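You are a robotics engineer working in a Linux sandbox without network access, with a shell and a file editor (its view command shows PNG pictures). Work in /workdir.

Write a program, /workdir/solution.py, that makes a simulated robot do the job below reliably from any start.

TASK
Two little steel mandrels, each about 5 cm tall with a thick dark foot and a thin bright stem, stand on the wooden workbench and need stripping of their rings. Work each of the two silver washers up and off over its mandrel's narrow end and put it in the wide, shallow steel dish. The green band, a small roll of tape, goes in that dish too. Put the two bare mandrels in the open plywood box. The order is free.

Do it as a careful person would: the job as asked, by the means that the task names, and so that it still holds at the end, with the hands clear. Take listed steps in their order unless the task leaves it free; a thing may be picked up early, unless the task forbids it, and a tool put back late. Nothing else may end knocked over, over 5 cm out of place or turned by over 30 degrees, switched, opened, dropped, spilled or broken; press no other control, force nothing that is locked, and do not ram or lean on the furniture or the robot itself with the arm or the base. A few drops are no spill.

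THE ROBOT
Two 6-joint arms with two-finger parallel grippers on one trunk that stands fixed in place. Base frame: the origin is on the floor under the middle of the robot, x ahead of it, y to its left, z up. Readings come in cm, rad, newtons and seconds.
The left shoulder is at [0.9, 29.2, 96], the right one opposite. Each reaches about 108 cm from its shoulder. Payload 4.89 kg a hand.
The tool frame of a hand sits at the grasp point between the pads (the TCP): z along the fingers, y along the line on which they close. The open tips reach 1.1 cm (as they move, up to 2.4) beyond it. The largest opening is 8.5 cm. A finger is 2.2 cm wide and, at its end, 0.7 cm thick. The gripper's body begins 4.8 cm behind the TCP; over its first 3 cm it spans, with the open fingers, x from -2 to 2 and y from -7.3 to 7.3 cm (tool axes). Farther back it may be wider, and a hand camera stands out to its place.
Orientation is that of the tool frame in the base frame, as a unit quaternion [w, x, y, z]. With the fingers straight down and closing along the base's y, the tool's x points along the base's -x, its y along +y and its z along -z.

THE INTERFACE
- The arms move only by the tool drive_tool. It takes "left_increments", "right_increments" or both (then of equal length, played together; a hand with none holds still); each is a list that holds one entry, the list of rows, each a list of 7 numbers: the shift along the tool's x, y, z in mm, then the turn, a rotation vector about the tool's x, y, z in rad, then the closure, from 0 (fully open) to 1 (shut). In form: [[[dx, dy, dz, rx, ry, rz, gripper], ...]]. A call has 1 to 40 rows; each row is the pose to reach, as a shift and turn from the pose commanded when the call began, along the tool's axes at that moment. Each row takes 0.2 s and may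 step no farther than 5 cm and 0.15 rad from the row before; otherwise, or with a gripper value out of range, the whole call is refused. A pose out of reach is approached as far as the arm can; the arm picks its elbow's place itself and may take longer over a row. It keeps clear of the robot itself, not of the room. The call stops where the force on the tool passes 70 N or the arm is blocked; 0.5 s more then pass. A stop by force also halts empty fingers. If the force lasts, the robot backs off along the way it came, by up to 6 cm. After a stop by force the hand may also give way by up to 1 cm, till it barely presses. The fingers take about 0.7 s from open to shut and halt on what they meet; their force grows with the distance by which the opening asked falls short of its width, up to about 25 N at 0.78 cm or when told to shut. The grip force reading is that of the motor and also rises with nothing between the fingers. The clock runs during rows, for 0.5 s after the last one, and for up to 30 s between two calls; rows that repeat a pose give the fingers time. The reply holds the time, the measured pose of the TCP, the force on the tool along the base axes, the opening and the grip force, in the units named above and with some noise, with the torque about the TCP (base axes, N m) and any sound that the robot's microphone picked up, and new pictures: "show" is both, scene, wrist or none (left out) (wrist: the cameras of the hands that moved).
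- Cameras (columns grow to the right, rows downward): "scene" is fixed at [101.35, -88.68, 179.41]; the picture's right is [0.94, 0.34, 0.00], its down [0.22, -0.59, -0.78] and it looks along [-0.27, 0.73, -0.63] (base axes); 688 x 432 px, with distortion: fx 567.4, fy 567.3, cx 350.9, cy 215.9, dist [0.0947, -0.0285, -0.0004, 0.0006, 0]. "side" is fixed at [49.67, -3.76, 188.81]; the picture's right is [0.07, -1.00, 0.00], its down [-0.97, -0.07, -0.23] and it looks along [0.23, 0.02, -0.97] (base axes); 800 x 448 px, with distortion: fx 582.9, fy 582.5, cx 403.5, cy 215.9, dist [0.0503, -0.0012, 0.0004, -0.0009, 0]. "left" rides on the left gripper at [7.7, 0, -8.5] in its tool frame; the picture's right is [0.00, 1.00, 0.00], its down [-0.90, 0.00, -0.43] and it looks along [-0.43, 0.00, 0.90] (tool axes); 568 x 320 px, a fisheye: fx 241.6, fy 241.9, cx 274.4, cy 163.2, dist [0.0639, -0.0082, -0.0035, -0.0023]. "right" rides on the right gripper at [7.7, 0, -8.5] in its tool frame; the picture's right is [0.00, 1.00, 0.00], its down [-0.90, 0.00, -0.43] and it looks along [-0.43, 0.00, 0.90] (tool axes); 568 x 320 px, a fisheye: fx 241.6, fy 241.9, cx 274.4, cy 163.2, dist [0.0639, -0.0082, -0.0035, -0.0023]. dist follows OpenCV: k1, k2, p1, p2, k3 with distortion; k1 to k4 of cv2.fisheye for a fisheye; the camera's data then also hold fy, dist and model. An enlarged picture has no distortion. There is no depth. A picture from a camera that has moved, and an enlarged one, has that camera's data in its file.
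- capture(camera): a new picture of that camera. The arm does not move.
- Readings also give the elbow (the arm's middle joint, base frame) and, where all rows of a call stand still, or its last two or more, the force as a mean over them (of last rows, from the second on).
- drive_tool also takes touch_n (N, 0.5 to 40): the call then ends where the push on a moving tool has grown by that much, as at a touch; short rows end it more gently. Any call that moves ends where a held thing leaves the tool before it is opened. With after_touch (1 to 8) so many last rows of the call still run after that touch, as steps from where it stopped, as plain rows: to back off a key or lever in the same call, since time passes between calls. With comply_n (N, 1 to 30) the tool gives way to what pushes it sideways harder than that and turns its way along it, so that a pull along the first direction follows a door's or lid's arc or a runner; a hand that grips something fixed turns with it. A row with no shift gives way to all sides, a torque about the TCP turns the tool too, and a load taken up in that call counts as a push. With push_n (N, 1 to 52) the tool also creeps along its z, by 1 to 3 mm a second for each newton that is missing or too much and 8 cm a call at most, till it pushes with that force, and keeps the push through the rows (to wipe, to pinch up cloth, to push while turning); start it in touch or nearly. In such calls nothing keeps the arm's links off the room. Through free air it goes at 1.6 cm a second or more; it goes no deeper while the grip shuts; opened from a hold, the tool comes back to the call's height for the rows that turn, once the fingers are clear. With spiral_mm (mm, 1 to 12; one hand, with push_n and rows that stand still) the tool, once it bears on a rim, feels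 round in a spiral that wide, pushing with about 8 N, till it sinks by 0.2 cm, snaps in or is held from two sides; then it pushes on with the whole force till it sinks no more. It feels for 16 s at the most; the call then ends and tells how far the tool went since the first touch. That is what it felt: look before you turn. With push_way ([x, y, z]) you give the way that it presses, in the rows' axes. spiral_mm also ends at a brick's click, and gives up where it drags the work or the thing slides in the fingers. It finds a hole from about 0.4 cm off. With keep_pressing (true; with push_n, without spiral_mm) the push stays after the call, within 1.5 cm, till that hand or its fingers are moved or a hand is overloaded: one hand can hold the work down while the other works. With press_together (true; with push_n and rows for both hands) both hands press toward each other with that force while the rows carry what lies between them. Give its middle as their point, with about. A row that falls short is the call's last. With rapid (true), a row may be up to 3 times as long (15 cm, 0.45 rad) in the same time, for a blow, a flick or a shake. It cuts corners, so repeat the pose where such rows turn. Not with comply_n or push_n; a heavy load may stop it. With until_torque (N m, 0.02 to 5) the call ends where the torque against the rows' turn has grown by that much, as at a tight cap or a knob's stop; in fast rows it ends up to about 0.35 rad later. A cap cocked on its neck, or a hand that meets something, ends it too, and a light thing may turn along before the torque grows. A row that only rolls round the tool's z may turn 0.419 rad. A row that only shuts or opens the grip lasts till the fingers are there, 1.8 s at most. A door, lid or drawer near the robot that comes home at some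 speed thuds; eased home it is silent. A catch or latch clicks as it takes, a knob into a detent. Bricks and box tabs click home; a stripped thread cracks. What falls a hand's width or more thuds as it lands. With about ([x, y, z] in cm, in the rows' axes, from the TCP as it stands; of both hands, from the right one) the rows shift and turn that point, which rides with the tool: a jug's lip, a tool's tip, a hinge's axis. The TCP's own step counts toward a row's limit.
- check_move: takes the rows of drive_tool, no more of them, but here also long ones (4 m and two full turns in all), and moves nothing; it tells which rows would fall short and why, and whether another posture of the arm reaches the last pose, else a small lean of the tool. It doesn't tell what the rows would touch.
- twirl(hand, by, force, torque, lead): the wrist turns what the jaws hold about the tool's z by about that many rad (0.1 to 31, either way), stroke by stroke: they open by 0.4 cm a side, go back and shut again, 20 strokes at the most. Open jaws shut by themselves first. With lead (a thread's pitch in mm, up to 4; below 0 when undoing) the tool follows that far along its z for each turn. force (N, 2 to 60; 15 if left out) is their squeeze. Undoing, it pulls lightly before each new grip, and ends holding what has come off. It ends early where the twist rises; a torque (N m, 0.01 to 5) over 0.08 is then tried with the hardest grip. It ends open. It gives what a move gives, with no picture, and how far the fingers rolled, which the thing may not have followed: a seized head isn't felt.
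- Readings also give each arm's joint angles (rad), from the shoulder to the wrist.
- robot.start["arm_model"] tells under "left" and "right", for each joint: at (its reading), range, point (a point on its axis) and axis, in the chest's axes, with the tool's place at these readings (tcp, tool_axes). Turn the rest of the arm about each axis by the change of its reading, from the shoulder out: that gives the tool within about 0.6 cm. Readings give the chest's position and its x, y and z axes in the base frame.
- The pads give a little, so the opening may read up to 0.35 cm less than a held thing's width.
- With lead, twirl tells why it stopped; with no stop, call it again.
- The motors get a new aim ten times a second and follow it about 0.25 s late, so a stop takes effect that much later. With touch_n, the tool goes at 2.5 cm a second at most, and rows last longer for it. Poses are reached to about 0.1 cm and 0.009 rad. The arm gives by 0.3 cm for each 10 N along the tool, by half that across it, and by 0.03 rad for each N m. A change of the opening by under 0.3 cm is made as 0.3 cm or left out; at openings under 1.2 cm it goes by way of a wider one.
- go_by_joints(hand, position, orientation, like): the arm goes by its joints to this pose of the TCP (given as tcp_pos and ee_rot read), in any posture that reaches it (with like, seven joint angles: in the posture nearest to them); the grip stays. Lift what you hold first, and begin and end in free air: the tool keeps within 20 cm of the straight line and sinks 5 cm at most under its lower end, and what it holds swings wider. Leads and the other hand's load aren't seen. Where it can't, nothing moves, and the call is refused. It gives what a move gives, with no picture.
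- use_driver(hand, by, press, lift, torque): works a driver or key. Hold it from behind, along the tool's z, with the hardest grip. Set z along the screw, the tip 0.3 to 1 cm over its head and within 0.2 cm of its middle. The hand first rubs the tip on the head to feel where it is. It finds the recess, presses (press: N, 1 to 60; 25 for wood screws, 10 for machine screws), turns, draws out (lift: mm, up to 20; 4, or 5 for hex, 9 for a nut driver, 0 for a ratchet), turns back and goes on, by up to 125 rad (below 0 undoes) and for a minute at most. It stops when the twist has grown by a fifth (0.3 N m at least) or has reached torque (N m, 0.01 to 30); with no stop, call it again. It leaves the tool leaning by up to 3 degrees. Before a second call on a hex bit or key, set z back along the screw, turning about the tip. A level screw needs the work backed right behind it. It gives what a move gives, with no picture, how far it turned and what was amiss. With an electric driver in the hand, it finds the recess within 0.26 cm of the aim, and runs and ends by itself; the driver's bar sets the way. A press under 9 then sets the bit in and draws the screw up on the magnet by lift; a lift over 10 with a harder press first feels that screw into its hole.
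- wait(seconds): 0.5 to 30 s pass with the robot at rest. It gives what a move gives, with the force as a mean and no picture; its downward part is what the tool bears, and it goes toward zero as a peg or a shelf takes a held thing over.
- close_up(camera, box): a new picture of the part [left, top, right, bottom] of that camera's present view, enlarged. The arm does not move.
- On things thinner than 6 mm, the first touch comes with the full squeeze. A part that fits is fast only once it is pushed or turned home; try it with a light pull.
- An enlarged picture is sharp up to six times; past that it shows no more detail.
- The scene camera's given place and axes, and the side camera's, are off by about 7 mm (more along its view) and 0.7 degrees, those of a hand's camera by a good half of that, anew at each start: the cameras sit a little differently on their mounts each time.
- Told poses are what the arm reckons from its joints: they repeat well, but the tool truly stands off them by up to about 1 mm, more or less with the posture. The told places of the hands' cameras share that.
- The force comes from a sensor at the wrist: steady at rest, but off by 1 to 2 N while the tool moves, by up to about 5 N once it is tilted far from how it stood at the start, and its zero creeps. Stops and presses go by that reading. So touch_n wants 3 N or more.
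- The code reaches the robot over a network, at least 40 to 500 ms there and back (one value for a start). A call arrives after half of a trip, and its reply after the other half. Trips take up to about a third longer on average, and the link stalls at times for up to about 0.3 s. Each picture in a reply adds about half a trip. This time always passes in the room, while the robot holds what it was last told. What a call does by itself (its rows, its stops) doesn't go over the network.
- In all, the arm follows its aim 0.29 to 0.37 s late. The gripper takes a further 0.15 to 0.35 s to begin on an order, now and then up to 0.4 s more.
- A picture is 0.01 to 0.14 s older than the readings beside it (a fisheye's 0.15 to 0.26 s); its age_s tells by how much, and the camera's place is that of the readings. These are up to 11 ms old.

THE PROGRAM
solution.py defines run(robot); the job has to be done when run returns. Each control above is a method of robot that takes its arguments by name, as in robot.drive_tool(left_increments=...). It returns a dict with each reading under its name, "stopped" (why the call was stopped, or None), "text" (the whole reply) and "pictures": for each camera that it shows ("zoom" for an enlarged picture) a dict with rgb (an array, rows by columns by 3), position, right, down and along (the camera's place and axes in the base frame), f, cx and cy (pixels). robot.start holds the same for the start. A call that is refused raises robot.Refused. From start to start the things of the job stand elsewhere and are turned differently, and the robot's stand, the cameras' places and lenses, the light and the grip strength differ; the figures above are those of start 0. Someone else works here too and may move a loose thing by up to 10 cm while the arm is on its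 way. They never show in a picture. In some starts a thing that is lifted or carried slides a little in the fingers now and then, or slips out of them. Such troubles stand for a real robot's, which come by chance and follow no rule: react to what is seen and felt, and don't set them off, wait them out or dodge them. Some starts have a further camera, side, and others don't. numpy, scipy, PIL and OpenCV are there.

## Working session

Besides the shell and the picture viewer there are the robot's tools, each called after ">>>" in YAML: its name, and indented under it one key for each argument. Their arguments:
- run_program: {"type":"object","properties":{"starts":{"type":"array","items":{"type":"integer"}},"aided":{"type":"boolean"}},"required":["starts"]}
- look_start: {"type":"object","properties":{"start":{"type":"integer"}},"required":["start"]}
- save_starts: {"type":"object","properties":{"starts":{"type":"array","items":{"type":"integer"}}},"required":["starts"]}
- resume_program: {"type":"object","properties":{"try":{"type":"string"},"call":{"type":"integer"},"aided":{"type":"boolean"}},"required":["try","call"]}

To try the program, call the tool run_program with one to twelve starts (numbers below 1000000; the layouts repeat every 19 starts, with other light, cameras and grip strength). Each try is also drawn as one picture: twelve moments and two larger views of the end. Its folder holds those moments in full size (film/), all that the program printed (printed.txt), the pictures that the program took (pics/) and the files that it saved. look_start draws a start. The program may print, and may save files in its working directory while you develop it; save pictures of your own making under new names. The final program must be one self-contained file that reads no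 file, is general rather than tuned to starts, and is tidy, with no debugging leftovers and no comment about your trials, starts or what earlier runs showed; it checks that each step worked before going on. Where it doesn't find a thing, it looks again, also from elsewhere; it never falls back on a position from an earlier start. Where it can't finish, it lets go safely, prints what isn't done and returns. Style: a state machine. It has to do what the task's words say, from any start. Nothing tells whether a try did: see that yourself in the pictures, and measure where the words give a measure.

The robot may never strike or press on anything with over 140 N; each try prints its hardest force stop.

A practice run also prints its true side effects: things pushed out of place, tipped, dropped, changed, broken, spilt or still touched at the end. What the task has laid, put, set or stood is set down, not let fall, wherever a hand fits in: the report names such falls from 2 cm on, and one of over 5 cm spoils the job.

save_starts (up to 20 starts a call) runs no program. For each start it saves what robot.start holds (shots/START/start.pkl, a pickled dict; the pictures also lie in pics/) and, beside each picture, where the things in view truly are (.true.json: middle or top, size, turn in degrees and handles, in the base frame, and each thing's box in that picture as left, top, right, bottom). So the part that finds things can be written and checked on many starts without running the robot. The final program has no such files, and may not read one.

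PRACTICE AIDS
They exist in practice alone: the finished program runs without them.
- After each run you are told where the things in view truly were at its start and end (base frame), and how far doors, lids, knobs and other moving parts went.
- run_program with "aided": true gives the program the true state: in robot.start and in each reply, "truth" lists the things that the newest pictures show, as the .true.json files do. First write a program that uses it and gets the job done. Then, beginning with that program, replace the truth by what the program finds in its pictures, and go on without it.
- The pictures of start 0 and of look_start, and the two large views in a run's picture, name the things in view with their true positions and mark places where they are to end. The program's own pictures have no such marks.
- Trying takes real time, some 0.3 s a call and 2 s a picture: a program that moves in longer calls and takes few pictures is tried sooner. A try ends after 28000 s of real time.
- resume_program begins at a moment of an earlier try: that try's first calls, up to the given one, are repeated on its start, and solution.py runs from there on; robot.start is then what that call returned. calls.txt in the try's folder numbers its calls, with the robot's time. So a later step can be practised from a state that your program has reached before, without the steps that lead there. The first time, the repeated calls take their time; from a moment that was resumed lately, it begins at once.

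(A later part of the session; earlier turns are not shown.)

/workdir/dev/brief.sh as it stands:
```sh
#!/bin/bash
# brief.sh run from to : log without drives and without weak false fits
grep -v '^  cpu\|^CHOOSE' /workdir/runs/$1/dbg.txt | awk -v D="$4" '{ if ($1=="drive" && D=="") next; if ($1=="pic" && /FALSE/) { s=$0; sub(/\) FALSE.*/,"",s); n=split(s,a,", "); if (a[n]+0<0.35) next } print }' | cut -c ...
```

>>> run_program:
  starts: [0,1,2,3,5,6,8,9]
  aided: true

```text
start 0: the program ran to its end; ended at 339 s after 150 calls; force stops 0; side effects: washer was let fall 4 cm into its place; picture: runs/011_start0/film.png
truly, at the start (base frame, cm): washer middle [72.0, -3.0, 90.9], turned 180.0 degrees; steel parts dish middle [87.4, -9.1, 90.1], turned 87.0 degrees; washer middle [72.0, -19.0, 90.5], turned 180.0 degrees; insulating tape middle [71.2, -3.5, 88.9], turned 180.0 degrees; 18 mm dowel bit middle [71.9, -3.1, 90.5], turned 180.0 degrees; plywood box middle [88.2, 18.8, 91.1], turned -105.0 degrees; 16 mm dowel bit middle [72.0, -19.0, 90.2], turned 180.0 degrees; oil brush middle [65.0, -43.0, 88.8], turned -84.0 degrees
truly, at the end (base frame, cm): washer middle [83.6, -6.5, 89.5], turned 6.0 degrees; steel parts dish middle [87.4, -9.1, 90.1], turned 87.0 degrees; washer middle [85.9, -8.9, 89.5], turned 151.0 degrees; insulating tape middle [89.6, -10.4, 90.5], turned -180.0 degrees; 18 mm dowel bit middle [83.7, 12.3, 91.0], turned 178.0 degrees; plywood box middle [88.2, 18.8, 91.1], turned -105.0 degrees; 16 mm dowel bit middle [87.0, 21.7, 89.3], turned -95.0 degrees; vice jaw middle [58.5, 52.0, 95.0], slid to -0.0 (shut 0.0, open 8.0); vice screw bar middle [51.0, 52.0, 92.6], turned to -0.0 degrees (shut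 0.0, open 200.0); oil brush middle [65.0, -43.0, 88.8], turned -84.0 degrees; oil dish middle [84.0, -43.0, 90.3], turned 180.0 degrees
truly, parts that move: vice jaw slides from 0 (shut) to 80 (open) mm: -0 at the start, -0 to -0 on the way, -0 at the end; vice screw bar turns from 0 (shut) to 200 (open) degrees: -0 at the start, -0 to -0 on the way, -0 at the end
['search', 'DROP washer 0.73', 'carry/washer: dropped', 'search', 'DROP mandrel 0.59', 'carry/mandrel: dropped', 'search', 'lift/mandrel: the thing slipped out of the fingers', 'search', 'DROP mandrel 0.79', 'carry/mandrel: dropped', 'search'] Done: the washers and the tape are in the dish, and the mand

start 1: the program ran to its end; ended at 267 s after 131 calls; force stops 0; side effects: washer was let fall 4 cm into its place; picture: runs/011_start1/film.png
truly, at the start (base frame, cm): washer middle [72.0, -8.0, 90.9], turned 180.0 degrees; steel parts dish middle [87.0, -13.0, 90.1], turned 180.0 degrees; washer middle [72.0, -24.0, 90.5], turned 180.0 degrees; insulating tape middle [71.2, -8.5, 88.9], turned 180.0 degrees; 18 mm dowel bit middle [71.9, -8.0, 90.5], turned 180.0 degrees; plywood box middle [83.8, 15.4, 91.1], turned -165.0 degrees; 16 mm dowel bit middle [72.0, -24.0, 90.2], turned -180.0 degrees; vice jaw middle [58.5, 47.0, 95.0], slid to -0.0 (shut 0.0, open 8.0); vice screw bar middle [51.0, 47.0, 92.6], turned to -0.0 degrees (shut 0.0, open 200.0); oil brush middle [65.0, -48.0, 88.8], turned -84.0 degrees
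truly, at the end (base frame, cm): washer middle [84.1, -15.9, 89.5], turned -148.0 degrees; steel parts dish middle [87.0, -13.0, 90.1], turned -180.0 degrees; washer middle [83.5, -11.4, 89.5], turned 150.0 degrees; insulating tape middle [84.4, -11.6, 90.5], turned -167.0 degrees; 18 mm dowel bit middle [81.7, 13.3, 91.0], turned -155.0 degrees; plywood box middle [83.8, 15.4, 91.1], turned -165.0 degrees; 16 mm dowel bit middle [80.9, 16.6, 90.7], turned -175.0 degrees; vice jaw middle [58.5, 47.0, 95.0], slid to -0.0 (shut 0.0, open 8.0); vice screw bar middle [51.0, 47.0, 92.6], turned to -0.0 degrees (shut 0.0, open 200.0); oil brush middle [65.0, -48.0, 88.8], turned -84.0 degrees; oil dish middle [84.0, -48.0, 90.3], turned 180.0 degrees
truly, parts that move: vice jaw slides from 0 (shut) to 80 (open) mm: -0 at the start, -0 to -0 on the way, -0 at the end; vice screw bar turns from 0 (shut) to 200 (open) degrees: -0 at the start, -0 to -0 on the way, -0 at the end
['search', 'DROP washer 0.14', 'carry/washer: dropped', 'search', 'DROP roll of tape 0.65', 'carry/roll of tape: dropped', 'search', 'DROP mandrel 0.24', 'carry/mandrel: dropped', 'search'] Done: the washers and the tape are in the dish, and the mand

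start 2: the program ran to its end; ended at 376 s after 192 calls; force stops 0; side effects: washer was let fall 4 cm into its place; picture: runs/011_start2/film.png
truly, at the start (base frame, cm): washer middle [72.0, 2.0, 90.9], turned 180.0 degrees; steel parts dish middle [87.0, -3.0, 90.1], turned 180.0 degrees; washer middle [72.0, -14.0, 90.5], turned 180.0 degrees; insulating tape middle [71.2, 1.5, 88.9], turned 180.0 degrees; 18 mm dowel bit middle [71.9, 1.9, 90.5], turned 180.0 degrees; plywood box middle [76.4, 30.0, 91.1], turned -115.0 degrees; 16 mm dowel bit middle [72.0, -14.0, 90.2], turned 180.0 degrees; oil brush middle [65.0, -38.0, 88.8], turned -84.0 degrees
truly, at the end (base frame, cm): washer middle [84.4, -6.0, 89.5], turned -153.0 degrees; steel parts dish middle [87.0, -3.0, 90.1], turned 180.0 degrees; washer middle [84.6, 0.4, 89.5], turned 158.0 degrees; insulating tape middle [84.7, -1.8, 90.5], turned -160.0 degrees; 18 mm dowel bit middle [75.0, 27.3, 89.4], turned -91.0 degrees; plywood box middle [76.4, 30.0, 91.1], turned -115.0 degrees; 16 mm dowel bit middle [71.7, 31.6, 89.3], turned -79.0 degrees; vice jaw middle [58.5, 57.0, 95.0], slid to -0.0 (shut 0.0, open 8.0); vice screw bar middle [51.0, 57.0, 92.6], turned to -0.0 degrees (shut 0.0, open 200.0); oil brush middle [65.0, -38.0, 88.8], turned -84.0 degrees; oil dish middle [84.0, -38.0, 90.3], turned 180.0 degrees
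truly, parts that move: vice jaw slides from 0 (shut) to 80 (open) mm: -0 at the start, -0 to -0 on the way, -0 at the end; vice screw bar turns from 0 (shut) to 200 (open) degrees: -0 at the start, -0 to -0 on the way, -0 at the end
['search', 'DROP washer 0.03', 'carry/washer: dropped', 'search', 'DROP roll of tape 0.73', 'carry/roll of tape: dropped', 'search', 'search', 'DROP mandrel 1.00', 'carry/mandrel: dropped', 'search', 'DROP mandrel 0.14', 'carry/mandrel: dropped', 'search', 'miss inspect washer', 'search', 'miss inspect washer', 'search', 'miss inspect washer'] Not done: 1 washer not seen in the steel dish.

start 3: the program ran to its end; ended at 417 s after 202 calls; force stops 0; side effects: none; picture: runs/011_start3/film.png
truly, at the start (base frame, cm): washer middle [77.0, 2.0, 90.9], turned 180.0 degrees; steel parts dish middle [89.0, -2.3, 90.1], turned -8.0 degrees; washer middle [77.0, -14.0, 90.5], turned 180.0 degrees; insulating tape middle [76.2, 1.5, 88.9], turned 180.0 degrees; 18 mm dowel bit middle [76.9, 1.9, 90.5], turned 180.0 degrees; plywood box middle [91.5, 29.5, 91.1], turned -132.0 degrees; 16 mm dowel bit middle [77.0, -14.0, 90.2], turned 180.0 degrees; vice screw bar middle [56.0, 57.0, 92.6], turned to -0.0 degrees (shut 0.0, open 200.0); vice jaw middle [63.5, 57.0, 95.0], slid to -0.0 (shut 0.0, open 8.0)
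truly, at the end (base frame, cm): washer middle [93.2, -0.9, 91.4], turned -141.0 degrees; steel parts dish middle [89.0, -2.3, 90.1], turned -8.0 degrees; washer middle [86.6, -5.4, 89.5], turned -145.0 degrees; insulating tape middle [90.8, -1.6, 90.3], turned -143.0 degrees; 18 mm dowel bit middle [90.3, 27.3, 91.0], turned -162.0 degrees; plywood box middle [91.5, 29.5, 91.1], turned -132.0 degrees; 16 mm dowel bit middle [90.0, 32.0, 89.3], turned 57.0 degrees; vice jaw middle [63.5, 57.0, 95.0], slid to -0.0 (shut 0.0, open 8.0); vice screw bar middle [56.0, 57.0, 92.6], turned to -0.0 degrees (shut 0.0, open 200.0); oil brush middle [70.0, -38.0, 88.8], turned -84.0 degrees
truly, parts that move: vice screw bar turns from 0 (shut) to 200 (open) degrees: -0 at the start, -0 to -0 on the way, -0 at the end; vice jaw slides from 0 (shut) to 80 (open) mm: -0 at the start, -0 to -0 on the way, -0 at the end
['search', 'DROP washer 0.18', 'carry/washer: dropped', 'search', 'search', 'DROP mandrel 0.42', 'carry/mandrel: dropped', 'search', 'DROP mandrel 0.10', 'carry/mandrel: dropped', 'search', 'grasp/mandrel: the fingers did not get hold of the mand', 'search', 'miss approach washer', 'approach/washer: the washer is not where it was seen', 'search'] Done: the washers and the tape are in the dish, and the mand

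start 5: the program ran to its end; ended at 1026 s after 459 calls; force stops 0; side effects: washer was dropped, not set down; washer was let fall 6 cm into its place; picture: runs/011_start5/film.png
truly, at the start (base frame, cm): washer middle [72.0, -3.0, 90.9], turned 180.0 degrees; steel parts dish middle [84.0, -3.1, 90.1], turned 94.0 degrees; washer middle [72.0, -19.0, 90.5], turned 180.0 degrees; insulating tape middle [71.2, -3.5, 88.9], turned 180.0 degrees; 18 mm dowel bit middle [71.9, -3.1, 90.5], turned 180.0 degrees; plywood box middle [85.5, 21.8, 91.1], turned 15.0 degrees; 16 mm dowel bit middle [72.0, -19.0, 90.2], turned 180.0 degrees; vice jaw middle [58.5, 52.0, 95.0], slid to -0.0 (shut 0.0, open 8.0); vice screw bar middle [51.0, 52.0, 92.6], turned to -0.0 degrees (shut 0.0, open 200.0); oil brush middle [65.0, -43.0, 88.8], turned -84.0 degrees
truly, at the end (base frame, cm): 
truly, parts that move: vice jaw slides from 0 (shut) to 80 (open) mm: -0 at the start, -0 to -0 on the way, -0 at the end; vice screw bar turns from 0 (shut) to 200 (open) degrees: -0 at the start, -0 to -0 on the way, -0 at the end
['search', 'DROP washer 0.06', 'carry/washer: dropped', 'search', 'DROP roll of tape 0.07', 'carry/roll of tape: dropped', 'search', 'miss approach roll of tape', 'approach/roll of tape: the roll of tape is not where it was see', 'search', 'miss approach roll of tape', 'approach/roll of tape: the roll of tape is not where it was see', 'search', 'DROP mandrel 0.85', 'carry/mandrel: dropped', 'search', 'miss approach mandrel', 'approach/mandrel: the mandrel is not where it was seen', 'search', 'miss inspect mandrel', 'miss approach roll of tape', 'approach/roll of tape: the roll of tape is not where it was see', 'search', 'miss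 approach roll of tape', 'approach/roll of tape: the roll of tape is not where it was see', 'search', 'miss approach roll of tape', 'approach/roll of tape: the roll of tape is not where it was see', 'search', 'miss approach roll of tape', 'approach/roll of tape: the roll of tape is not where it was see', 'search', 'miss approach roll of tape', 'approach/roll of tape: the roll of tape is not where it was see', 'search', 'search', 'miss inspect mandrel', 'miss approach washer', 'approach/washer: the washer is not where it was seen', 'search', 'miss approach washer', 'approach/washer: the washer is not where it was seen', 'search', 'miss approach washer', 'approach/washer: the washer is not where it was seen', 'search', 'miss approach roll of tape', 'approach/roll of tape: the roll of tape is not where it was see', 'search', 'miss approach roll of tape', 'approach/roll of tape: the roll of tape is not where it was see', 'search', 'miss approach roll of tape', 'approach/roll of tape: the roll of tape is not where it was see', 'search', 'miss approach roll of tape', 'approach/roll of tape: the roll of tape is not where it was see', 'search', 'miss approach roll of tape', 'approach/roll of tape: the roll of tape is not where it was see', 'search', 'search', 'miss approach mandrel', 'approach/mandrel: the mandrel is not where it was seen', 'search', 'miss inspect mandrel'] Not done: 1 mandrel not seen in the plywood box.

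start 6: the program ran to its end; ended at 711 s after 357 calls; force stops 0; side effects: washer was dropped, not set down; washer was let fall 6 cm into its place; picture: runs/011_start6/film.png
truly, at the start (base frame, cm): washer middle [72.0, -3.0, 90.9], turned 180.0 degrees; steel parts dish middle [84.2, -6.5, 90.1], turned -175.0 degrees; washer middle [72.0, -19.0, 90.5], turned 180.0 degrees; insulating tape middle [71.2, -3.5, 88.9], turned 180.0 degrees; 18 mm dowel bit middle [71.9, -3.0, 90.5], turned 180.0 degrees; plywood box middle [78.3, 25.4, 91.1], turned -30.0 degrees; 16 mm dowel bit middle [72.0, -19.0, 90.2], turned -180.0 degrees; oil brush middle [65.0, -43.0, 88.8], turned -84.0 degrees
truly, at the end (base frame, cm): 
truly, parts that move: vice jaw slides from 0 (shut) to 80 (open) mm: -0 at the start, -0 to -0 on the way, -0 at the end; vice screw bar turns from 0 (shut) to 200 (open) degrees: -0 at the start, -0 to -0 on the way, -0 at the end
['search', 'DROP washer 0.41', 'carry/washer: dropped', 'search', 'DROP roll of tape 0.88', 'carry/roll of tape: dropped', 'search', 'search', 'DROP mandrel 0.87', 'carry/mandrel: dropped', 'search', 'DROP mandrel 0.51', 'carry/mandrel: dropped', 'search', 'carry/mandrel: the thing slipped out of the fingers', 'search', 'miss inspect mandrel', 'grasp/washer: the fingers did not get hold of the wash', 'search', 'grasp/washer: the fingers did not get hold of the wash', 'search', 'search', 'grasp/washer: the fingers did not get hold of the wash', 'search', 'grasp/washer: the fingers did not get hold of the wash', 'search', 'grasp/washer: the fingers did not get hold of the wash', 'search', 'grasp/washer: the fingers did not get hold of the wash', 'search', 'grasp/washer: the fingers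 did not get hold of the wash', 'search', 'grasp/washer: the fingers did not get hold of the wash', 'search', 'grasp/washer: the fingers did not get hold of the wash', 'search', 'grasp/washer: the fingers did not get hold of the wash', 'search', 'grasp/washer: the fingers did not get hold of the wash', 'search', 'miss approach mandrel', 'approach/mandrel: the mandrel is not where it was seen', 'search', 'grasp/mandrel: the fingers did not get hold of the mand', 'search'] Not done: 1 mandrel not seen in the plywood box.

start 8: the program ran to its end; ended at 549 s after 220 calls; force stops 0; side effects: washer was let fall 4 cm into its place; picture: runs/011_start8/film.png
truly, at the start (base frame, cm): washer middle [72.0, -8.0, 90.9], turned 180.0 degrees; steel parts dish middle [87.6, -11.5, 90.1], turned -175.0 degrees; washer middle [72.0, -24.0, 90.5], turned 180.0 degrees; insulating tape middle [71.2, -8.5, 88.9], turned 180.0 degrees; 18 mm dowel bit middle [71.9, -8.1, 90.5], turned 180.0 degrees; plywood box middle [101.8, 16.1, 91.1], turned 120.0 degrees; 16 mm dowel bit middle [72.0, -24.0, 90.2], turned 180.0 degrees
truly, at the end (base frame, cm): washer middle [84.2, -14.0, 89.5], turned -33.0 degrees; steel parts dish middle [87.6, -11.5, 90.1], turned -175.0 degrees; washer middle [84.6, -10.0, 89.5], turned 119.0 degrees; insulating tape middle [77.8, -7.5, 91.1], turned -104.0 degrees; 18 mm dowel bit middle [99.7, 13.8, 91.0], turned -118.0 degrees; plywood box middle [101.8, 16.1, 91.1], turned 120.0 degrees; 16 mm dowel bit middle [101.3, 15.7, 89.3], turned -107.0 degrees; vice jaw middle [58.5, 47.0, 95.0], slid to -0.0 (shut 0.0, open 8.0); vice screw bar middle [51.0, 47.0, 92.6], turned to -0.0 degrees (shut 0.0,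 open 200.0); oil brush middle [65.0, -48.0, 88.8], turned -84.0 degrees; oil dish middle [84.0, -48.0, 90.3], turned 180.0 degrees
truly, parts that move: vice jaw slides from 0 (shut) to 80 (open) mm: -0 at the start, -0 to -0 on the way, -0 at the end; vice screw bar turns from 0 (shut) to 200 (open) degrees: -0 at the start, -0 to -0 on the way, -0 at the end
['search', 'DROP washer 0.26', 'carry/washer: dropped', 'search', 'carry/washer: the thing slipped out of the fingers', 'search', 'DROP roll of tape 0.50', 'carry/roll of tape: dropped', 'search', 'DROP mandrel 0.75', 'carry/mandrel: dropped', 'search', 'DROP mandrel 0.75', 'carry/mandrel: dropped', 'search', 'miss inspect roll of tape', 'search', 'miss inspect roll of tape', 'search', 'miss inspect roll of tape'] Not done: 1 roll of tape not seen in the steel dish.

start 9: the program ran to its end; ended at 471 s after 189 calls; force stops 0; side effects: washer was let fall 5 cm into its place; picture: runs/011_start9/film.png
truly, at the start (base frame, cm): washer middle [72.0, -8.0, 90.9], turned 180.0 degrees; steel parts dish middle [87.7, -10.8, 90.1], turned -7.0 degrees; washer middle [72.0, -24.0, 90.5], turned 180.0 degrees; insulating tape middle [71.2, -8.5, 88.9], turned 180.0 degrees; 18 mm dowel bit middle [71.9, -8.1, 90.5], turned 180.0 degrees; plywood box middle [87.2, 19.9, 91.1], turned -41.0 degrees; 16 mm dowel bit middle [72.0, -24.0, 90.2], turned 180.0 degrees; oil brush middle [65.0, -48.0, 88.8], turned -84.0 degrees; vice screw bar middle [51.0, 47.0, 92.6], turned to -0.0 degrees (shut 0.0, open 200.0); vice jaw middle [58.5, 47.0, 95.0], slid to -0.0 (shut 0.0, open 8.0)
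truly, at the end (base frame, cm): washer middle [83.8, -11.0, 89.5], turned 178.0 degrees; steel parts dish middle [87.7, -10.8, 90.1], turned -7.0 degrees; washer middle [85.8, -7.5, 89.5], turned 160.0 degrees; insulating tape middle [89.0, -11.2, 90.3], turned 171.0 degrees; 18 mm dowel bit middle [85.4, 15.8, 89.4], turned -64.0 degrees; plywood box middle [87.2, 19.9, 91.1], turned -41.0 degrees; 16 mm dowel bit middle [85.8, 22.5, 89.3], turned -5.0 degrees; vice jaw middle [58.5, 47.0, 95.0], slid to -0.0 (shut 0.0, open 8.0); vice screw bar middle [51.0, 47.0, 92.6], turned to -0.0 degrees (shut 0.0, open 200.0); oil brush middle [65.0, -48.0, 88.8], turned -84.0 degrees; oil dish middle [84.0, -48.0, 90.3], turned 180.0 degrees
truly, parts that move: vice screw bar turns from 0 (shut) to 200 (open) degrees: -0 at the start, -0 to -0 on the way, -0 at the end; vice jaw slides from 0 (shut) to 80 (open) mm: -0 at the start, -0 to -0 on the way, -0 at the end
['search', 'DROP washer 0.79', 'carry/washer: dropped', 'search', 'DROP roll of tape 0.20', 'carry/roll of tape: dropped', 'search', 'miss approach roll of tape', 'approach/roll of tape: the roll of tape is not where it was see', 'search', 'miss approach roll of tape', 'approach/roll of tape: the roll of tape is not where it was see', 'search', 'DROP mandrel 0.73', 'carry/mandrel: dropped', 'search', 'DROP mandrel 0.31', 'carry/mandrel: dropped', 'search'] Done: the washers and the tape are in the dish, and the mand
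```

View /workdir/runs/011_start5/film.png

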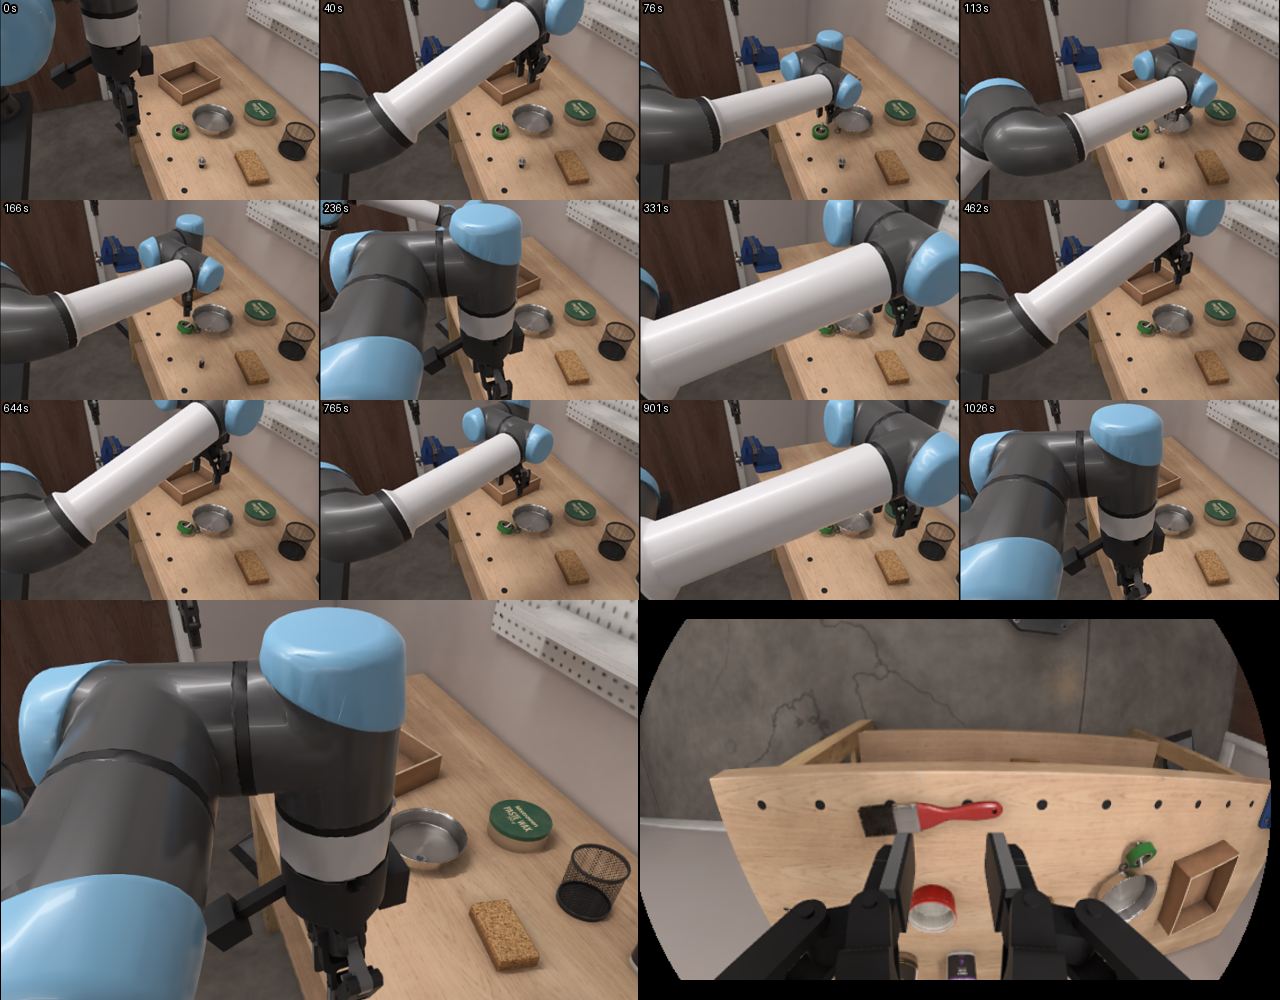

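```bash
cd /workdir; tail -5 runs/011_start5/calls.txt | cut -c1-250; dev/brief.sh 011_start5 1 130
```

```text
455 1017.7 s capture
456 1018.4 s close_up
457 1019.2 s close_up
458 1021.4 s drive_tool
459 1026.2 s drive_tool
CALIBRATE 
  bench 88.13440136572041 [(array([-0.02,  0.15,  0.88]), array([ 5.12,  0.36, -0.  ], dtype=float32)), (array([ 0.02,  0.21, -0.74]), array([ 5.22,  
SEARCH washer
      pic 7 guess 0.92 ('dish', [83.86, -3.16, 88.13], 0.09, 0.93) TRUE st [-0.14 -0.06  0.38] tilt 0
   find steel dish pic 6 [ 75.   -10.    90.13] 28 1 -> 1 cpu 0.4
      pic 8 guess 0.56 ('box', [81.74, 18.57, 88.13], 1.84, 0.56) FALSE
      pic 9 guess 0.69 ('box', [84.15, 19.21, 88.13], 1.83, 0.67) FALSE
      pic 10 guess 0.96 ('box', [85.3, 21.65, 88.13], 0.26, 0.93) TRUE pl [-0.2  -0.15  0.18] tilt 0
   find plywood box pic 6 [ 75.   -10.    90.13] 28 1 -> 1 cpu 5.3
      pic 11 guess 0.78 ('washer', [71.93, -3.01, 90.53], 0.0, 0.74) TRUE wa [-0.07 -0.01 -0.11] tilt 0
      pic 12 guess 0.87 ('washer', [71.88, -19.05, 90.69], 0.0, 0.88) TRUE wa [-0.12 -0.05  0.45] tilt 0
   find washer pic 6 [ 75.   -10.    90.13] 28 2 -> 2 cpu 0.7
      pic 13 guess 0.83 ('tape', [71.09, -3.56, 88.13], -0.27, 0.83) TRUE in [-0.11 -0.06  0.17] tilt 0
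   find roll of tape pic 6 [ 75.   -10.    90.13] 28 1 -> 1 cpu 1.4
APPROACH washer
      pic 15 guess 0.75 ('washer', [71.91, -3.02, 90.83], 0.0, 0.74) TRUE wa [-0.09 -0.02  0.19] tilt 0
   find washer pic 14 [71.93 -3.01 90.79] 3 1 -> 1 cpu 0.2
  hold right [71.91 -3.02 92.85] [0.37 0.  ] 2.4
GRASP washer
LIFT washer
CARRY washer
  landing 0 [81.44 -6.37 89.48] [72.46 -3.24 95.65] [ 0.4  -0.01]
carry: dropped
RECOVER washer
SEARCH washer
      pic 17 guess 0.68 ('washer', [77.46, -4.49, 88.05], -0.03, 0.67) FALSE
   find washer pic 16 [72.45 -3.23 90.13] 15 1 -> 1 cpu 0.5
APPROACH washer
      pic 19 guess 0.80 ('washer', [71.92, -19.0, 90.51], 0.04, 0.8) FALSE
   find washer pic 18 [ 71.88 -19.05  90.95] 3 1 -> 1 cpu 0.2
  hold right [ 71.92 -19.    92.52] [0.15 0.  ] 2.4
GRASP washer
LIFT washer
CARRY washer
      pic 21 guess 0.87 ('dish', [83.92, -3.14, 88.13], 0.01, 0.86) FALSE
   find steel dish pic 20 [83.86 -3.16 90.48] 14 1 -> 1 cpu 0.2
  landing 0.2 [81.5  -6.35 89.48] [81.5  -6.35 91.9 ] [0.89 0.  ]
LOWER washer
RELEASE washer
CHECK washer
      pic 23 guess 0.78 ('washer', [81.49, -6.26, 89.36], 0.02, 0.79) FALSE
   find washer pic 22 [81.5  -6.35 90.48] 4 1 -> 1 cpu 0.1
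APPROACH roll of tape
      pic 25 guess 0.84 ('tape', [71.14, -3.44, 88.13], 0.19, 0.84) FALSE
   find roll of tape pic 24 [71.09 -3.56 89.07] 3 1 -> 1 cpu 0.2
  hold right [71.14 -3.44 90.39] [-0.38  0.  ] 6.24
GRASP roll of tape
LIFT roll of tape
CARRY roll of tape
  landing 0 [85.44 -2.64 89.48] [72.81 -3.07 93.7 ] [-0.34  0.02]
carry: dropped
RECOVER roll of tape
SEARCH roll of tape
      pic 27 guess 0.57 ('tape', [73.62, -2.77, 88.13], 0.09, 0.54) FALSE
   find roll of tape pic 26 [72.85 -3.07 90.13] 15 1 -> 1 cpu 0.7
APPROACH roll of tape
      pic 29 guess 0.39 ('tape', [73.86, -3.08, 88.13], 0.13, 0.39) FALSE
   find roll of tape pic 28 [73.62 -2.77 89.07] 3 1 -> 0 cpu 0.2
  hold right [73.6  -2.76 90.55] [-0.14  0.17] 6.24
approach: the roll of tape is not where it was seen
RECOVER roll of tape
SEARCH roll of tape
      pic 31 guess 0.55 ('tape', [73.61, -2.73, 88.13], 0.06, 0.53) FALSE
   find roll of tape pic 30 [72.22 -2.6  90.13] 15 1 -> 1 cpu 0.9
APPROACH roll of tape
      pic 33 guess 0.38 ('tape', [73.82, -3.05, 88.13], 0.11, 0.38) FALSE
   find roll of tape pic 32 [73.61 -2.73 89.07] 3 1 -> 0 cpu 0.2
  hold right [73.59 -2.73 90.55] [-0.14  0.17] 6.24
approach: the roll of tape is not where it was seen
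RECOVER roll of tape
SEARCH roll of tape
      pic 35 guess 0.56 ('tape', [73.66, -2.8, 88.13], -0.03, 0.55) FALSE
   find roll of tape pic 34 [72.26 -2.53 90.13] 15 1 -> 1 cpu 0.8
APPROACH mandrel
      pic 37 guess 0.78 ('st16', [71.9, -18.87, 88.13], -0.16, 0.81) FALSE
   find mandrel pic 36 [ 71.92 -19.    90.68] 3 1 -> 1 cpu 0.7
  hold left [ 71.79 -18.8   93.48] [-0.6   0.17] 0.88
GRASP mandrel
LIFT mandrel
CARRY mandrel
  landing 0 [84.05 24.28 88.63] [82.14 17.97 94.21] [-0.14  0.47]
carry: dropped
RECOVER mandrel
SEARCH mandrel
      pic 39 guess 0.68 ('ly16', [81.25, 15.61, 88.63], -2.13, 0.71) FALSE
   find mandrel pic 38 [82.04 18.03 90.13] 15 1 -> 1 cpu 3.1
APPROACH mandrel
      pic 41 guess 0.46 ('ly18', [73.72, -3.02, 88.13], 0.01, 0.43) FALSE
   find mandrel pic 40 [71.91 -3.02 90.68] 3 1 -> 0 cpu 0.6
  hold left [71.91 -3.02 93.63] [-1.44  0.  ] 0.88
approach: the mandrel is not where it was seen
RECOVER mandrel
SEARCH mandrel
   find mandrel pic 42 [71.87 -2.97 90.13] 15 1 -> 0 cpu 5.2
   find mandrel pic 47 [ 75.   -10.    90.13] 28 1 -> 0 cpu 6.1
      pic 54 guess 0.41 ('ly18', [73.65, -2.71, 88.13], 0.28, 0.41) FALSE
   find mandrel pic 52 [92.   -6.   90.13] 28 1 -> 0 cpu 7.2
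   find mandrel pic 57 [78.   22.   90.13] 28 1 -> 0 cpu 9.4
   find mandrel pic 62 [100.    24.    90.13] 28 1 -> 0 cpu 5.2
      pic 65 guess 0.33 ('ly18', [65.39, -47.67, 88.13], -2.92, 0.39) FALSE
      pic 66 guess 0.48 ('ly18', [65.18, -45.54, 88.13], 3.13, 0.41) FALSE
   find mandrel pic 64 [ 75.   -30.    90.13] 28 1 -> 0 cpu 6.8
INSPECT mandrel
      pic 70 guess 0.90 ('box', [85.3, 21.78, 88.13], 0.27, 0.91) FALSE
   find plywood box pic 69 [85.3  21.65 91.28] 14 1 -> 1 cpu 1.5
      pic 71 guess 0.64 ('ly16', [81.28, 15.56, 88.63], -2.14, 0.66) FALSE
   find mandrel pic 69 [85.3  21.78 91.28] 12 2 -> 1 cpu 2.4
      pic 74 guess 0.88 ('dish', [83.88, -3.17, 88.13], 0.06, 0.87) FALSE
   find steel dish pic 73 [83.92 -3.14 90.48] 14 1 -> 1 cpu 0.2
      pic 75 guess 0.86 ('washer', [81.47, -6.33, 89.31], 0.03, 0.87) FALSE
   find washer pic 73 [83.88 -3.17 90.48] 7 1 -> 1 cpu 0.2
   find roll of tape pic 73 [83.88 -3.17 90.48] 7 0 -> 0 cpu 0.2
APPROACH roll of tape
   find roll of tape pic 76 [73.66 -2.8  89.07] 3 1 -> 0 cpu 0.1
  hold left [73.56 -2.86 90.69] [0.57 0.52] 6.24
approach: the roll of tape is not where it was seen
RECOVER roll of tape
SEARCH roll of tape
      pic 78 guess 0.53 ('tape', [73.75, -2.69, 88.13], -0.03, 0.53) FALSE
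   find roll of tape pic 77 [69.71 -5.43 90.13] 15 1 -> 1 cpu 1.1
APPROACH roll of tape
      pic 80 guess 0.38 ('tape', [73.86, -3.09, 88.13], 0.15, 0.39) FALSE
   find roll of tape pic 79 [73.75 -2.69 89.07] 3 1 -> 0 cpu 0.3
  hold right [73.73 -2.69 90.55] [-0.14  0.17] 6.24
approach: the roll of tape is not where it was seen
RECOVER roll of tape
SEARCH roll of tape
      pic 82 guess 0.55 ('tape', [73.58, -2.75, 88.13], 0.06, 0.54) FALSE
   find roll of tape pic 81 [72.36 -2.54 90.13] 15 1 -> 1 cpu 0.9
APPROACH roll of tape
```

```bash
cd /workdir; dev/brief.sh 011_start6 1 400 | sed 's/ FALSE//' | awk '/DROP|dropped|slipped|fingers|not where|hold |landing|^[A-Z]|pic [0-9]+ guess 0.[5-9]/' | sed -n 12,150p | cut -c1-110
```

```text
      pic 16 guess 0.71 ('washer', [71.92, -2.97, 90.91], -0.0, 0.71) TRUE wa [-0.08  0.03  0.27] tilt 0
  hold right [71.92 -2.97 92.93] [0.37 0.  ] 2.4
GRASP washer
LIFT washer
CARRY washer
  landing 0 [81.43 -9.58 89.6 ] [75.84 -5.7  94.3 ] [ 0.57 -0.  ]
carry: dropped
RECOVER washer
SEARCH washer
      pic 19 guess 0.96 ('washer', [75.44, -5.54, 88.21], -0.04, 0.96) TRUE wa [-0.16 -0.04  0.37] tilt 180
APPROACH washer
      pic 21 guess 0.82 ('washer', [71.89, -18.96, 90.67], -0.09, 0.82) TRUE wa [-0.11  0.04  0.43] tilt 0
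  hold right [ 71.89 -18.96  92.68] [0.15 0.  ] 2.4
GRASP washer
LIFT washer
CARRY washer
      pic 23 guess 0.85 ('dish', [84.11, -6.49, 88.25], 0.0, 0.85) TRUE st [-0.09  0.01  0.5 ] tilt 0
  landing 0.12 [81.57 -9.61 89.6 ] [81.57 -9.61 92.01] [0.85 0.  ]
LOWER washer
RELEASE washer
CHECK washer
      pic 25 guess 0.76 ('washer', [81.57, -9.53, 89.51], 0.03, 0.76) TRUE wa [-0.13  0.07  0.27] tilt 0
APPROACH roll of tape
      pic 27 guess 0.83 ('tape', [71.11, -3.38, 88.25], -0.38, 0.85) TRUE in [-0.09  0.12  0.29] tilt 0
  hold right [71.11 -3.38 90.5 ] [-0.38  0.  ] 6.24
GRASP roll of tape
LIFT roll of tape
CARRY roll of tape
  landing 0 [85.65 -6.05 89.6 ] [83.74 -5.72 92.54] [0.2  0.15]
carry: dropped
RECOVER roll of tape
SEARCH roll of tape
      pic 31 guess 0.93 ('tape', [83.97, -5.68, 89.6], 0.34, 0.94) TRUE in [-0.13  0.02  0.24] tilt 0
SEARCH mandrel
      pic 33 guess 0.65 ('box', [95.87, 15.29, 88.25], 2.61, 0.6)
      pic 34 guess 0.65 ('box', [95.59, 14.79, 88.25], 2.61, 0.57)
      pic 35 guess 0.65 ('box', [95.86, 15.27, 88.25], 2.61, 0.6)
      pic 36 guess 0.65 ('box', [95.91, 15.35, 88.25], 2.61, 0.6)
APPROACH mandrel
      pic 38 guess 0.80 ('st16', [71.83, -18.77, 88.25], 0.15, 0.8) TRUE 16 [-0.17  0.23  0.32] tilt 0
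  hold left [ 71.58 -18.61  93.67] [-0.6   0.35] 0.88
GRASP mandrel
LIFT mandrel
CARRY mandrel
  landing 0 [94.77 17.99 88.75] [91.5  13.26 94.37] [-0.19  0.2 ]
carry: dropped
RECOVER mandrel
SEARCH mandrel
APPROACH mandrel
      pic 42 guess 0.62 ('st18', [71.92, -2.73, 88.25], 0.05, 0.61) TRUE 18 [0.02 0.27 0.3 ] tilt 0
  hold left [71.81 -2.45 93.97] [-1.19  0.35] 0.88
GRASP mandrel
LIFT mandrel
CARRY mandrel
  landing 0 [94.01 13.05 88.75] [83.03  5.54 95.63] [-0.98  0.55]
carry: dropped
RECOVER mandrel
SEARCH mandrel
      pic 44 guess 0.68 ('ly18', [78.59, 5.99, 88.25], 2.92, 0.68) TRUE 18 [-0.21  0.09  0.24] tilt 90
APPROACH mandrel
      pic 46 guess 0.55 ('ly18', [78.62, 5.95, 88.25], 2.92, 0.55) TRUE 18 [-0.18  0.05  0.24] tilt 90
  hold left [76.94  6.34 90.85] [-0.23  0.  ] 0.88
GRASP mandrel
LIFT mandrel
CARRY mandrel
  landing 0 [94.01 13.05 88.75] [83.03  5.54 95.63] [-0.98  0.55]
carry: the thing slipped out of the fingers
RECOVER mandrel
SEARCH mandrel
      pic 48 guess 0.70 ('st18', [82.91, 8.02, 88.25], -0.04, 0.73) TRUE 18 [-0.19  0.12  0.3 ] tilt 0
APPROACH mandrel
      pic 50 guess 0.63 ('st18', [82.92, 7.79, 88.25], 0.17, 0.64) TRUE 18 [-0.18 -0.11  0.3 ] tilt 0
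  hold left [82.66  7.66 93.97] [0.48 0.35] 0.88
GRASP mandrel
LIFT mandrel
CARRY mandrel
      pic 51 guess 0.85 ('box', [87.5, 24.17, 88.25], 2.59, 0.82) TRUE pl [-0.2   0.27  0.3 ] tilt 0
      pic 53 guess 0.92 ('box', [87.48, 23.92, 88.25], 2.59, 0.93) TRUE pl [-0.22  0.02  0.3 ] tilt 0
  landing 0.12 [85.82 21.53 88.75] [85.6  21.72 94.32] [-0.7   0.35]
LOWER mandrel
RELEASE mandrel
CHECK mandrel
      pic 55 guess 0.70 ('st18', [85.84, 21.71, 88.75], -0.16, 0.74) TRUE 18 [-0.16  0.21  0.3 ] tilt 0
INSPECT mandrel
      pic 56 guess 0.88 ('box', [87.48, 23.92, 88.25], 2.59, 0.89) TRUE pl [-0.22  0.02  0.3 ] tilt 0
      pic 57 guess 0.70 ('st18', [85.82, 21.55, 88.75], 0.2, 0.68) TRUE 18 [-0.18  0.05  0.3 ] tilt 0
      pic 59 guess 0.84 ('dish', [84.04, -6.48, 88.25], 0.09, 0.83) TRUE st [-0.16  0.02  0.5 ] tilt 0
      pic 60 guess 0.86 ('washer', [81.54, -9.56, 89.42], 0.04, 0.86) TRUE wa [-0.16  0.04  0.18] tilt 0
      pic 61 guess 0.93 ('tape', [83.99, -5.66, 89.6], 0.29, 0.93) TRUE in [-0.11  0.04  0.24] tilt 0
APPROACH washer
      pic 63 guess 0.82 ('washer', [75.49, -5.51, 88.16], -0.01, 0.82) TRUE wa [-0.11 -0.01  0.32] tilt 180
  hold right [74.95 -5.41 90.4 ] [-0.18  0.52] 2.4
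GRASP washer
grasp: the fingers did not get hold of the washer
RECOVER washer
SEARCH washer
      pic 65 guess 0.94 ('washer', [75.72, -5.62, 88.18], 0.02, 0.95)
APPROACH washer
      pic 67 guess 0.92 ('washer', [75.71, -5.6, 88.15], 0.04, 0.94)
  hold right [75.17 -5.5  90.39] [-0.18  0.52] 2.4
GRASP washer
grasp: the fingers did not get hold of the washer
RECOVER washer
SEARCH washer
      pic 69 guess 0.94 ('washer', [76.02, -5.66, 88.19], 0.03, 0.95) TRUE wa [-0.18  0.04  0.35] tilt 180
APPROACH washer
      pic 71 guess 0.87 ('washer', [76.07, -5.65, 88.09], 0.03, 0.87) TRUE wa [-0.13  0.05  0.25] tilt 180
SEARCH mandrel
      pic 80 guess 0.59 ('ly16', [99.87, 9.35, 88.25], 2.66, 0.62) TRUE 16 [-0.33 -0.25  0.25] tilt 90
INSPECT mandrel
      pic 81 guess 0.88 ('box', [87.47, 23.92, 88.25], 2.59, 0.88) TRUE pl [-0.23  0.02  0.3 ] tilt 0
      pic 82 guess 0.72 ('st18', [85.8, 21.56, 88.75], -0.03, 0.69) TRUE 18 [-0.2   0.06  0.3 ] tilt 0
      pic 84 guess 0.84 ('dish', [84.04, -6.5, 88.25], 0.11, 0.84) TRUE st [-0.16  0.    0.5 ] tilt 0
      pic 85 guess 0.85 ('washer', [81.55, -9.57, 89.37], -0.05, 0.86) TRUE wa [-0.15  0.03  0.13] tilt 0
      pic 86 guess 0.93 ('tape', [83.98, -5.67, 89.6], 0.33, 0.94) TRUE in [-0.12  0.03  0.24] tilt 0
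APPROACH washer
      pic 88 guess 0.93 ('washer', [76.01, -5.63, 88.12], -0.04, 0.93) TRUE wa [-0.19  0.07  0.28] tilt 180
  hold right [75.47 -5.53 90.36] [-0.18  0.52] 2.4
GRASP washer
grasp: the fingers did not get hold of the washer
RECOVER washer
SEARCH washer
      pic 90 guess 0.94 ('washer', [76.33, -5.58, 88.19], -0.02, 0.95)
APPROACH washer
      pic 92 guess 0.79 ('washer', [76.33, -5.56, 88.17], 0.02, 0.79)
  hold right [75.79 -5.46 90.41] [-0.18  0.52] 2.4
GRASP washer
grasp: the fingers did not get hold of the washer
RECOVER washer
SEARCH washer
      pic 94 guess 0.94 ('washer', [76.63, -5.74, 88.13], -0.05, 0.94) TRUE wa [-0.17 -0.04  0.29] tilt 180
APPROACH washer
      pic 96 guess 0.94 ('washer', [76.65, -5.73, 88.15], 0.03, 0.95) TRUE wa [-0.15 -0.03  0.31] tilt 180
  hold right [76.65 -5.73 90.17] [0.56 0.  ] 2.4
GRASP washer
grasp: the fingers did not get hold of the washer
RECOVER washer
SEARCH washer
      pic 98 guess 0.87 ('washer', [76.59, -5.73, 88.23], -0.02, 0.87) TRUE wa [-0.21 -0.03  0.39] tilt 180
```

```bash
cd /workdir/dev; cat pics.py | head -40
```

```text
from lib import *
NAMES={'washer':WASHER,'tape':TAPE,'dish':DISH,'box':BOX,'st16':STANDING[0],'st18':STANDING[1],'ly16':LYING[0],'ly18':LYING[1]}
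def loadlog(run): return pickle.load(open('/workdir/runs/'+run+'/log.pkl','rb'))
def view_of(e):
    return View({**e['pic'],'rgb':cv2.imdecode(e['pic']['rgb'],1)},Camera(*e['cam']),e['hand'])
def pic(e,n,marks=True):
    v=view_of(e); im=draw(v,[Thing(NAMES[k],p,a,s) for k,p,a,s in e['things']] if marks else [])
    cv2.putText(im,f"{n} {e['state']}",(4,22),0,0.7,(0,255,255),2); return im
if __name__=='__main__':
    ims=[]
    for a in sys.argv[3:]:
        run,ns=a.split(':'); L=loadlog(run)
        ims+=[pic(L[int(n)],n) for n in ns.split(',')]
    mont(ims,'/workdir/view/a.png',int(sys.argv[1]),int(sys.argv[2]))
```

```bash
cd /workdir; grep -n -A22 "pic 63 guess" runs/011_start6/dbg.txt | cut -c1-190; grep -A16 "pic 96 guess" runs/011_start6/dbg.txt | cut -c1-190; cd dev; python pics.py 3 500 011_start6:32,33,62,63,95,96
```

```text
306:      pic 63 guess 0.82 ('washer', [75.49, -5.51, 88.16], -0.01, 0.82) TRUE wa [-0.11 -0.01  0.32] tilt 180
307-   find washer pic 62 [75.44 -5.54 88.47] 3 1 -> 1 cpu 0.1
308-  hold right [74.95 -5.41 90.4 ] [-0.18  0.52] 2.4
309-  cpu 1.7
310-GRASP washer
311-    drive right 3  [69.9  -4.49 99.38] [-0.18  0.52] w 3.80/3.80 [-1.2, -0.1, -0.2]  t 320.8
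312-    drive right 22 {'touch_n': 5} [74.46 -5.3  91.07] [-0.18  0.52] w 3.80/3.80 [-1.6, -0.6, 0.2]  t 325.9
313-    drive right 8 {'touch_n': 4} [74.96 -5.46 90.61] [-0.17  0.51] w 3.80/3.80 [-1.3, -0.3, 0.9] stopped in row 8 (right hand): the force on the tool changed by as much as was asked; the
314-    drive right 3  [74.85 -5.45 90.7 ] [-0.17  0.51] w 3.80/3.80 [-1.0, -0.2, -0.1]  t 329.3
315-    drive right 5  [74.81 -5.43 90.91] [-0.17  0.52] w 1.40/1.44 [-2.1, -0.8, 2.9]  t 331.6
316-    drive right 5  [74.8  -5.43 90.92] [-0.17  0.51] w 3.80/3.84 [-1.0, -1.0, -0.9]  t 334.1
317-    drive right 6  [69.94 -4.52 99.15] [-0.18  0.52] w 3.80/3.84 [-1.2, -0.4, 0.6]  t 336.0
318-  cpu 0.0
319-grasp: the fingers did not get hold of the washer
320-RECOVER washer
321-    drive right 5  [ 69.92  -4.54 101.29] [-0.18  0.52] w 3.80/3.84 [-1.4, -0.4, -0.2]  t 337.7
322-  cpu 0.0
323-SEARCH washer
324-    drive right 9  [ 71.8   -3.81 107.7 ] [0.36 0.  ] w 3.80/3.84 [0.6, -0.1, 0.1]  t 340.2
325-      pic 65 guess 0.94 ('washer', [75.72, -5.62, 88.18], 0.02, 0.95) FALSE
326-   find washer pic 64 [69.92 -4.54 90.25] 15 1 -> 1 cpu 0.6
327-  cpu 0.6
328-CHOOSE washer
      pic 96 guess 0.94 ('washer', [76.65, -5.73, 88.15], 0.03, 0.95) TRUE wa [-0.15 -0.03  0.31] tilt 180
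   find washer pic 95 [76.63 -5.74 88.39] 3 1 -> 1 cpu 0.1
  hold right [76.65 -5.73 90.17] [0.56 0.  ] 2.4
  cpu 3.6
GRASP washer
    drive right 3  [76.63 -5.72 99.15] [0.57 0.  ] w 3.80/3.84 [-0.3, -0.2, 0.2]  t 484.2
    drive right 19 {'touch_n': 5} [76.67 -5.74 94.56] [0.57 0.01] w 3.80/3.84 [-0.2, -0.7, 0.6] stopped in row 12 (right hand): the force on the tool changed by as much as was asked; the t 4
    drive right 3  [76.65 -5.63 94.65] [0.57 0.01] w 3.80/3.84 [-0.4, -0.6, -0.3]  t 488.4
    drive right 4  [76.62 -5.76 99.22] [ 0.56 -0.01] w 3.80/3.84 [-0.1, -0.3, -0.5]  t 489.9
  cpu 0.0
grasp: the fingers did not get hold of the washer
RECOVER washer
    drive right 5  [ 76.62  -5.77 101.19] [ 0.56 -0.01] w 3.80/3.84 [0.2, 0.1, -0.7]  t 491.6
  cpu 0.0
SEARCH washer
    drive right 5  [ 78.53  -5.08 107.74] [0.32 0.  ] w 3.80/3.84 [-0.7, -0.2, -0.6]  t 493.3
      pic 98 guess 0.87 ('washer', [76.59, -5.73, 88.23], -0.02, 0.87) TRUE wa [-0.21 -0.03  0.39] tilt 180
```

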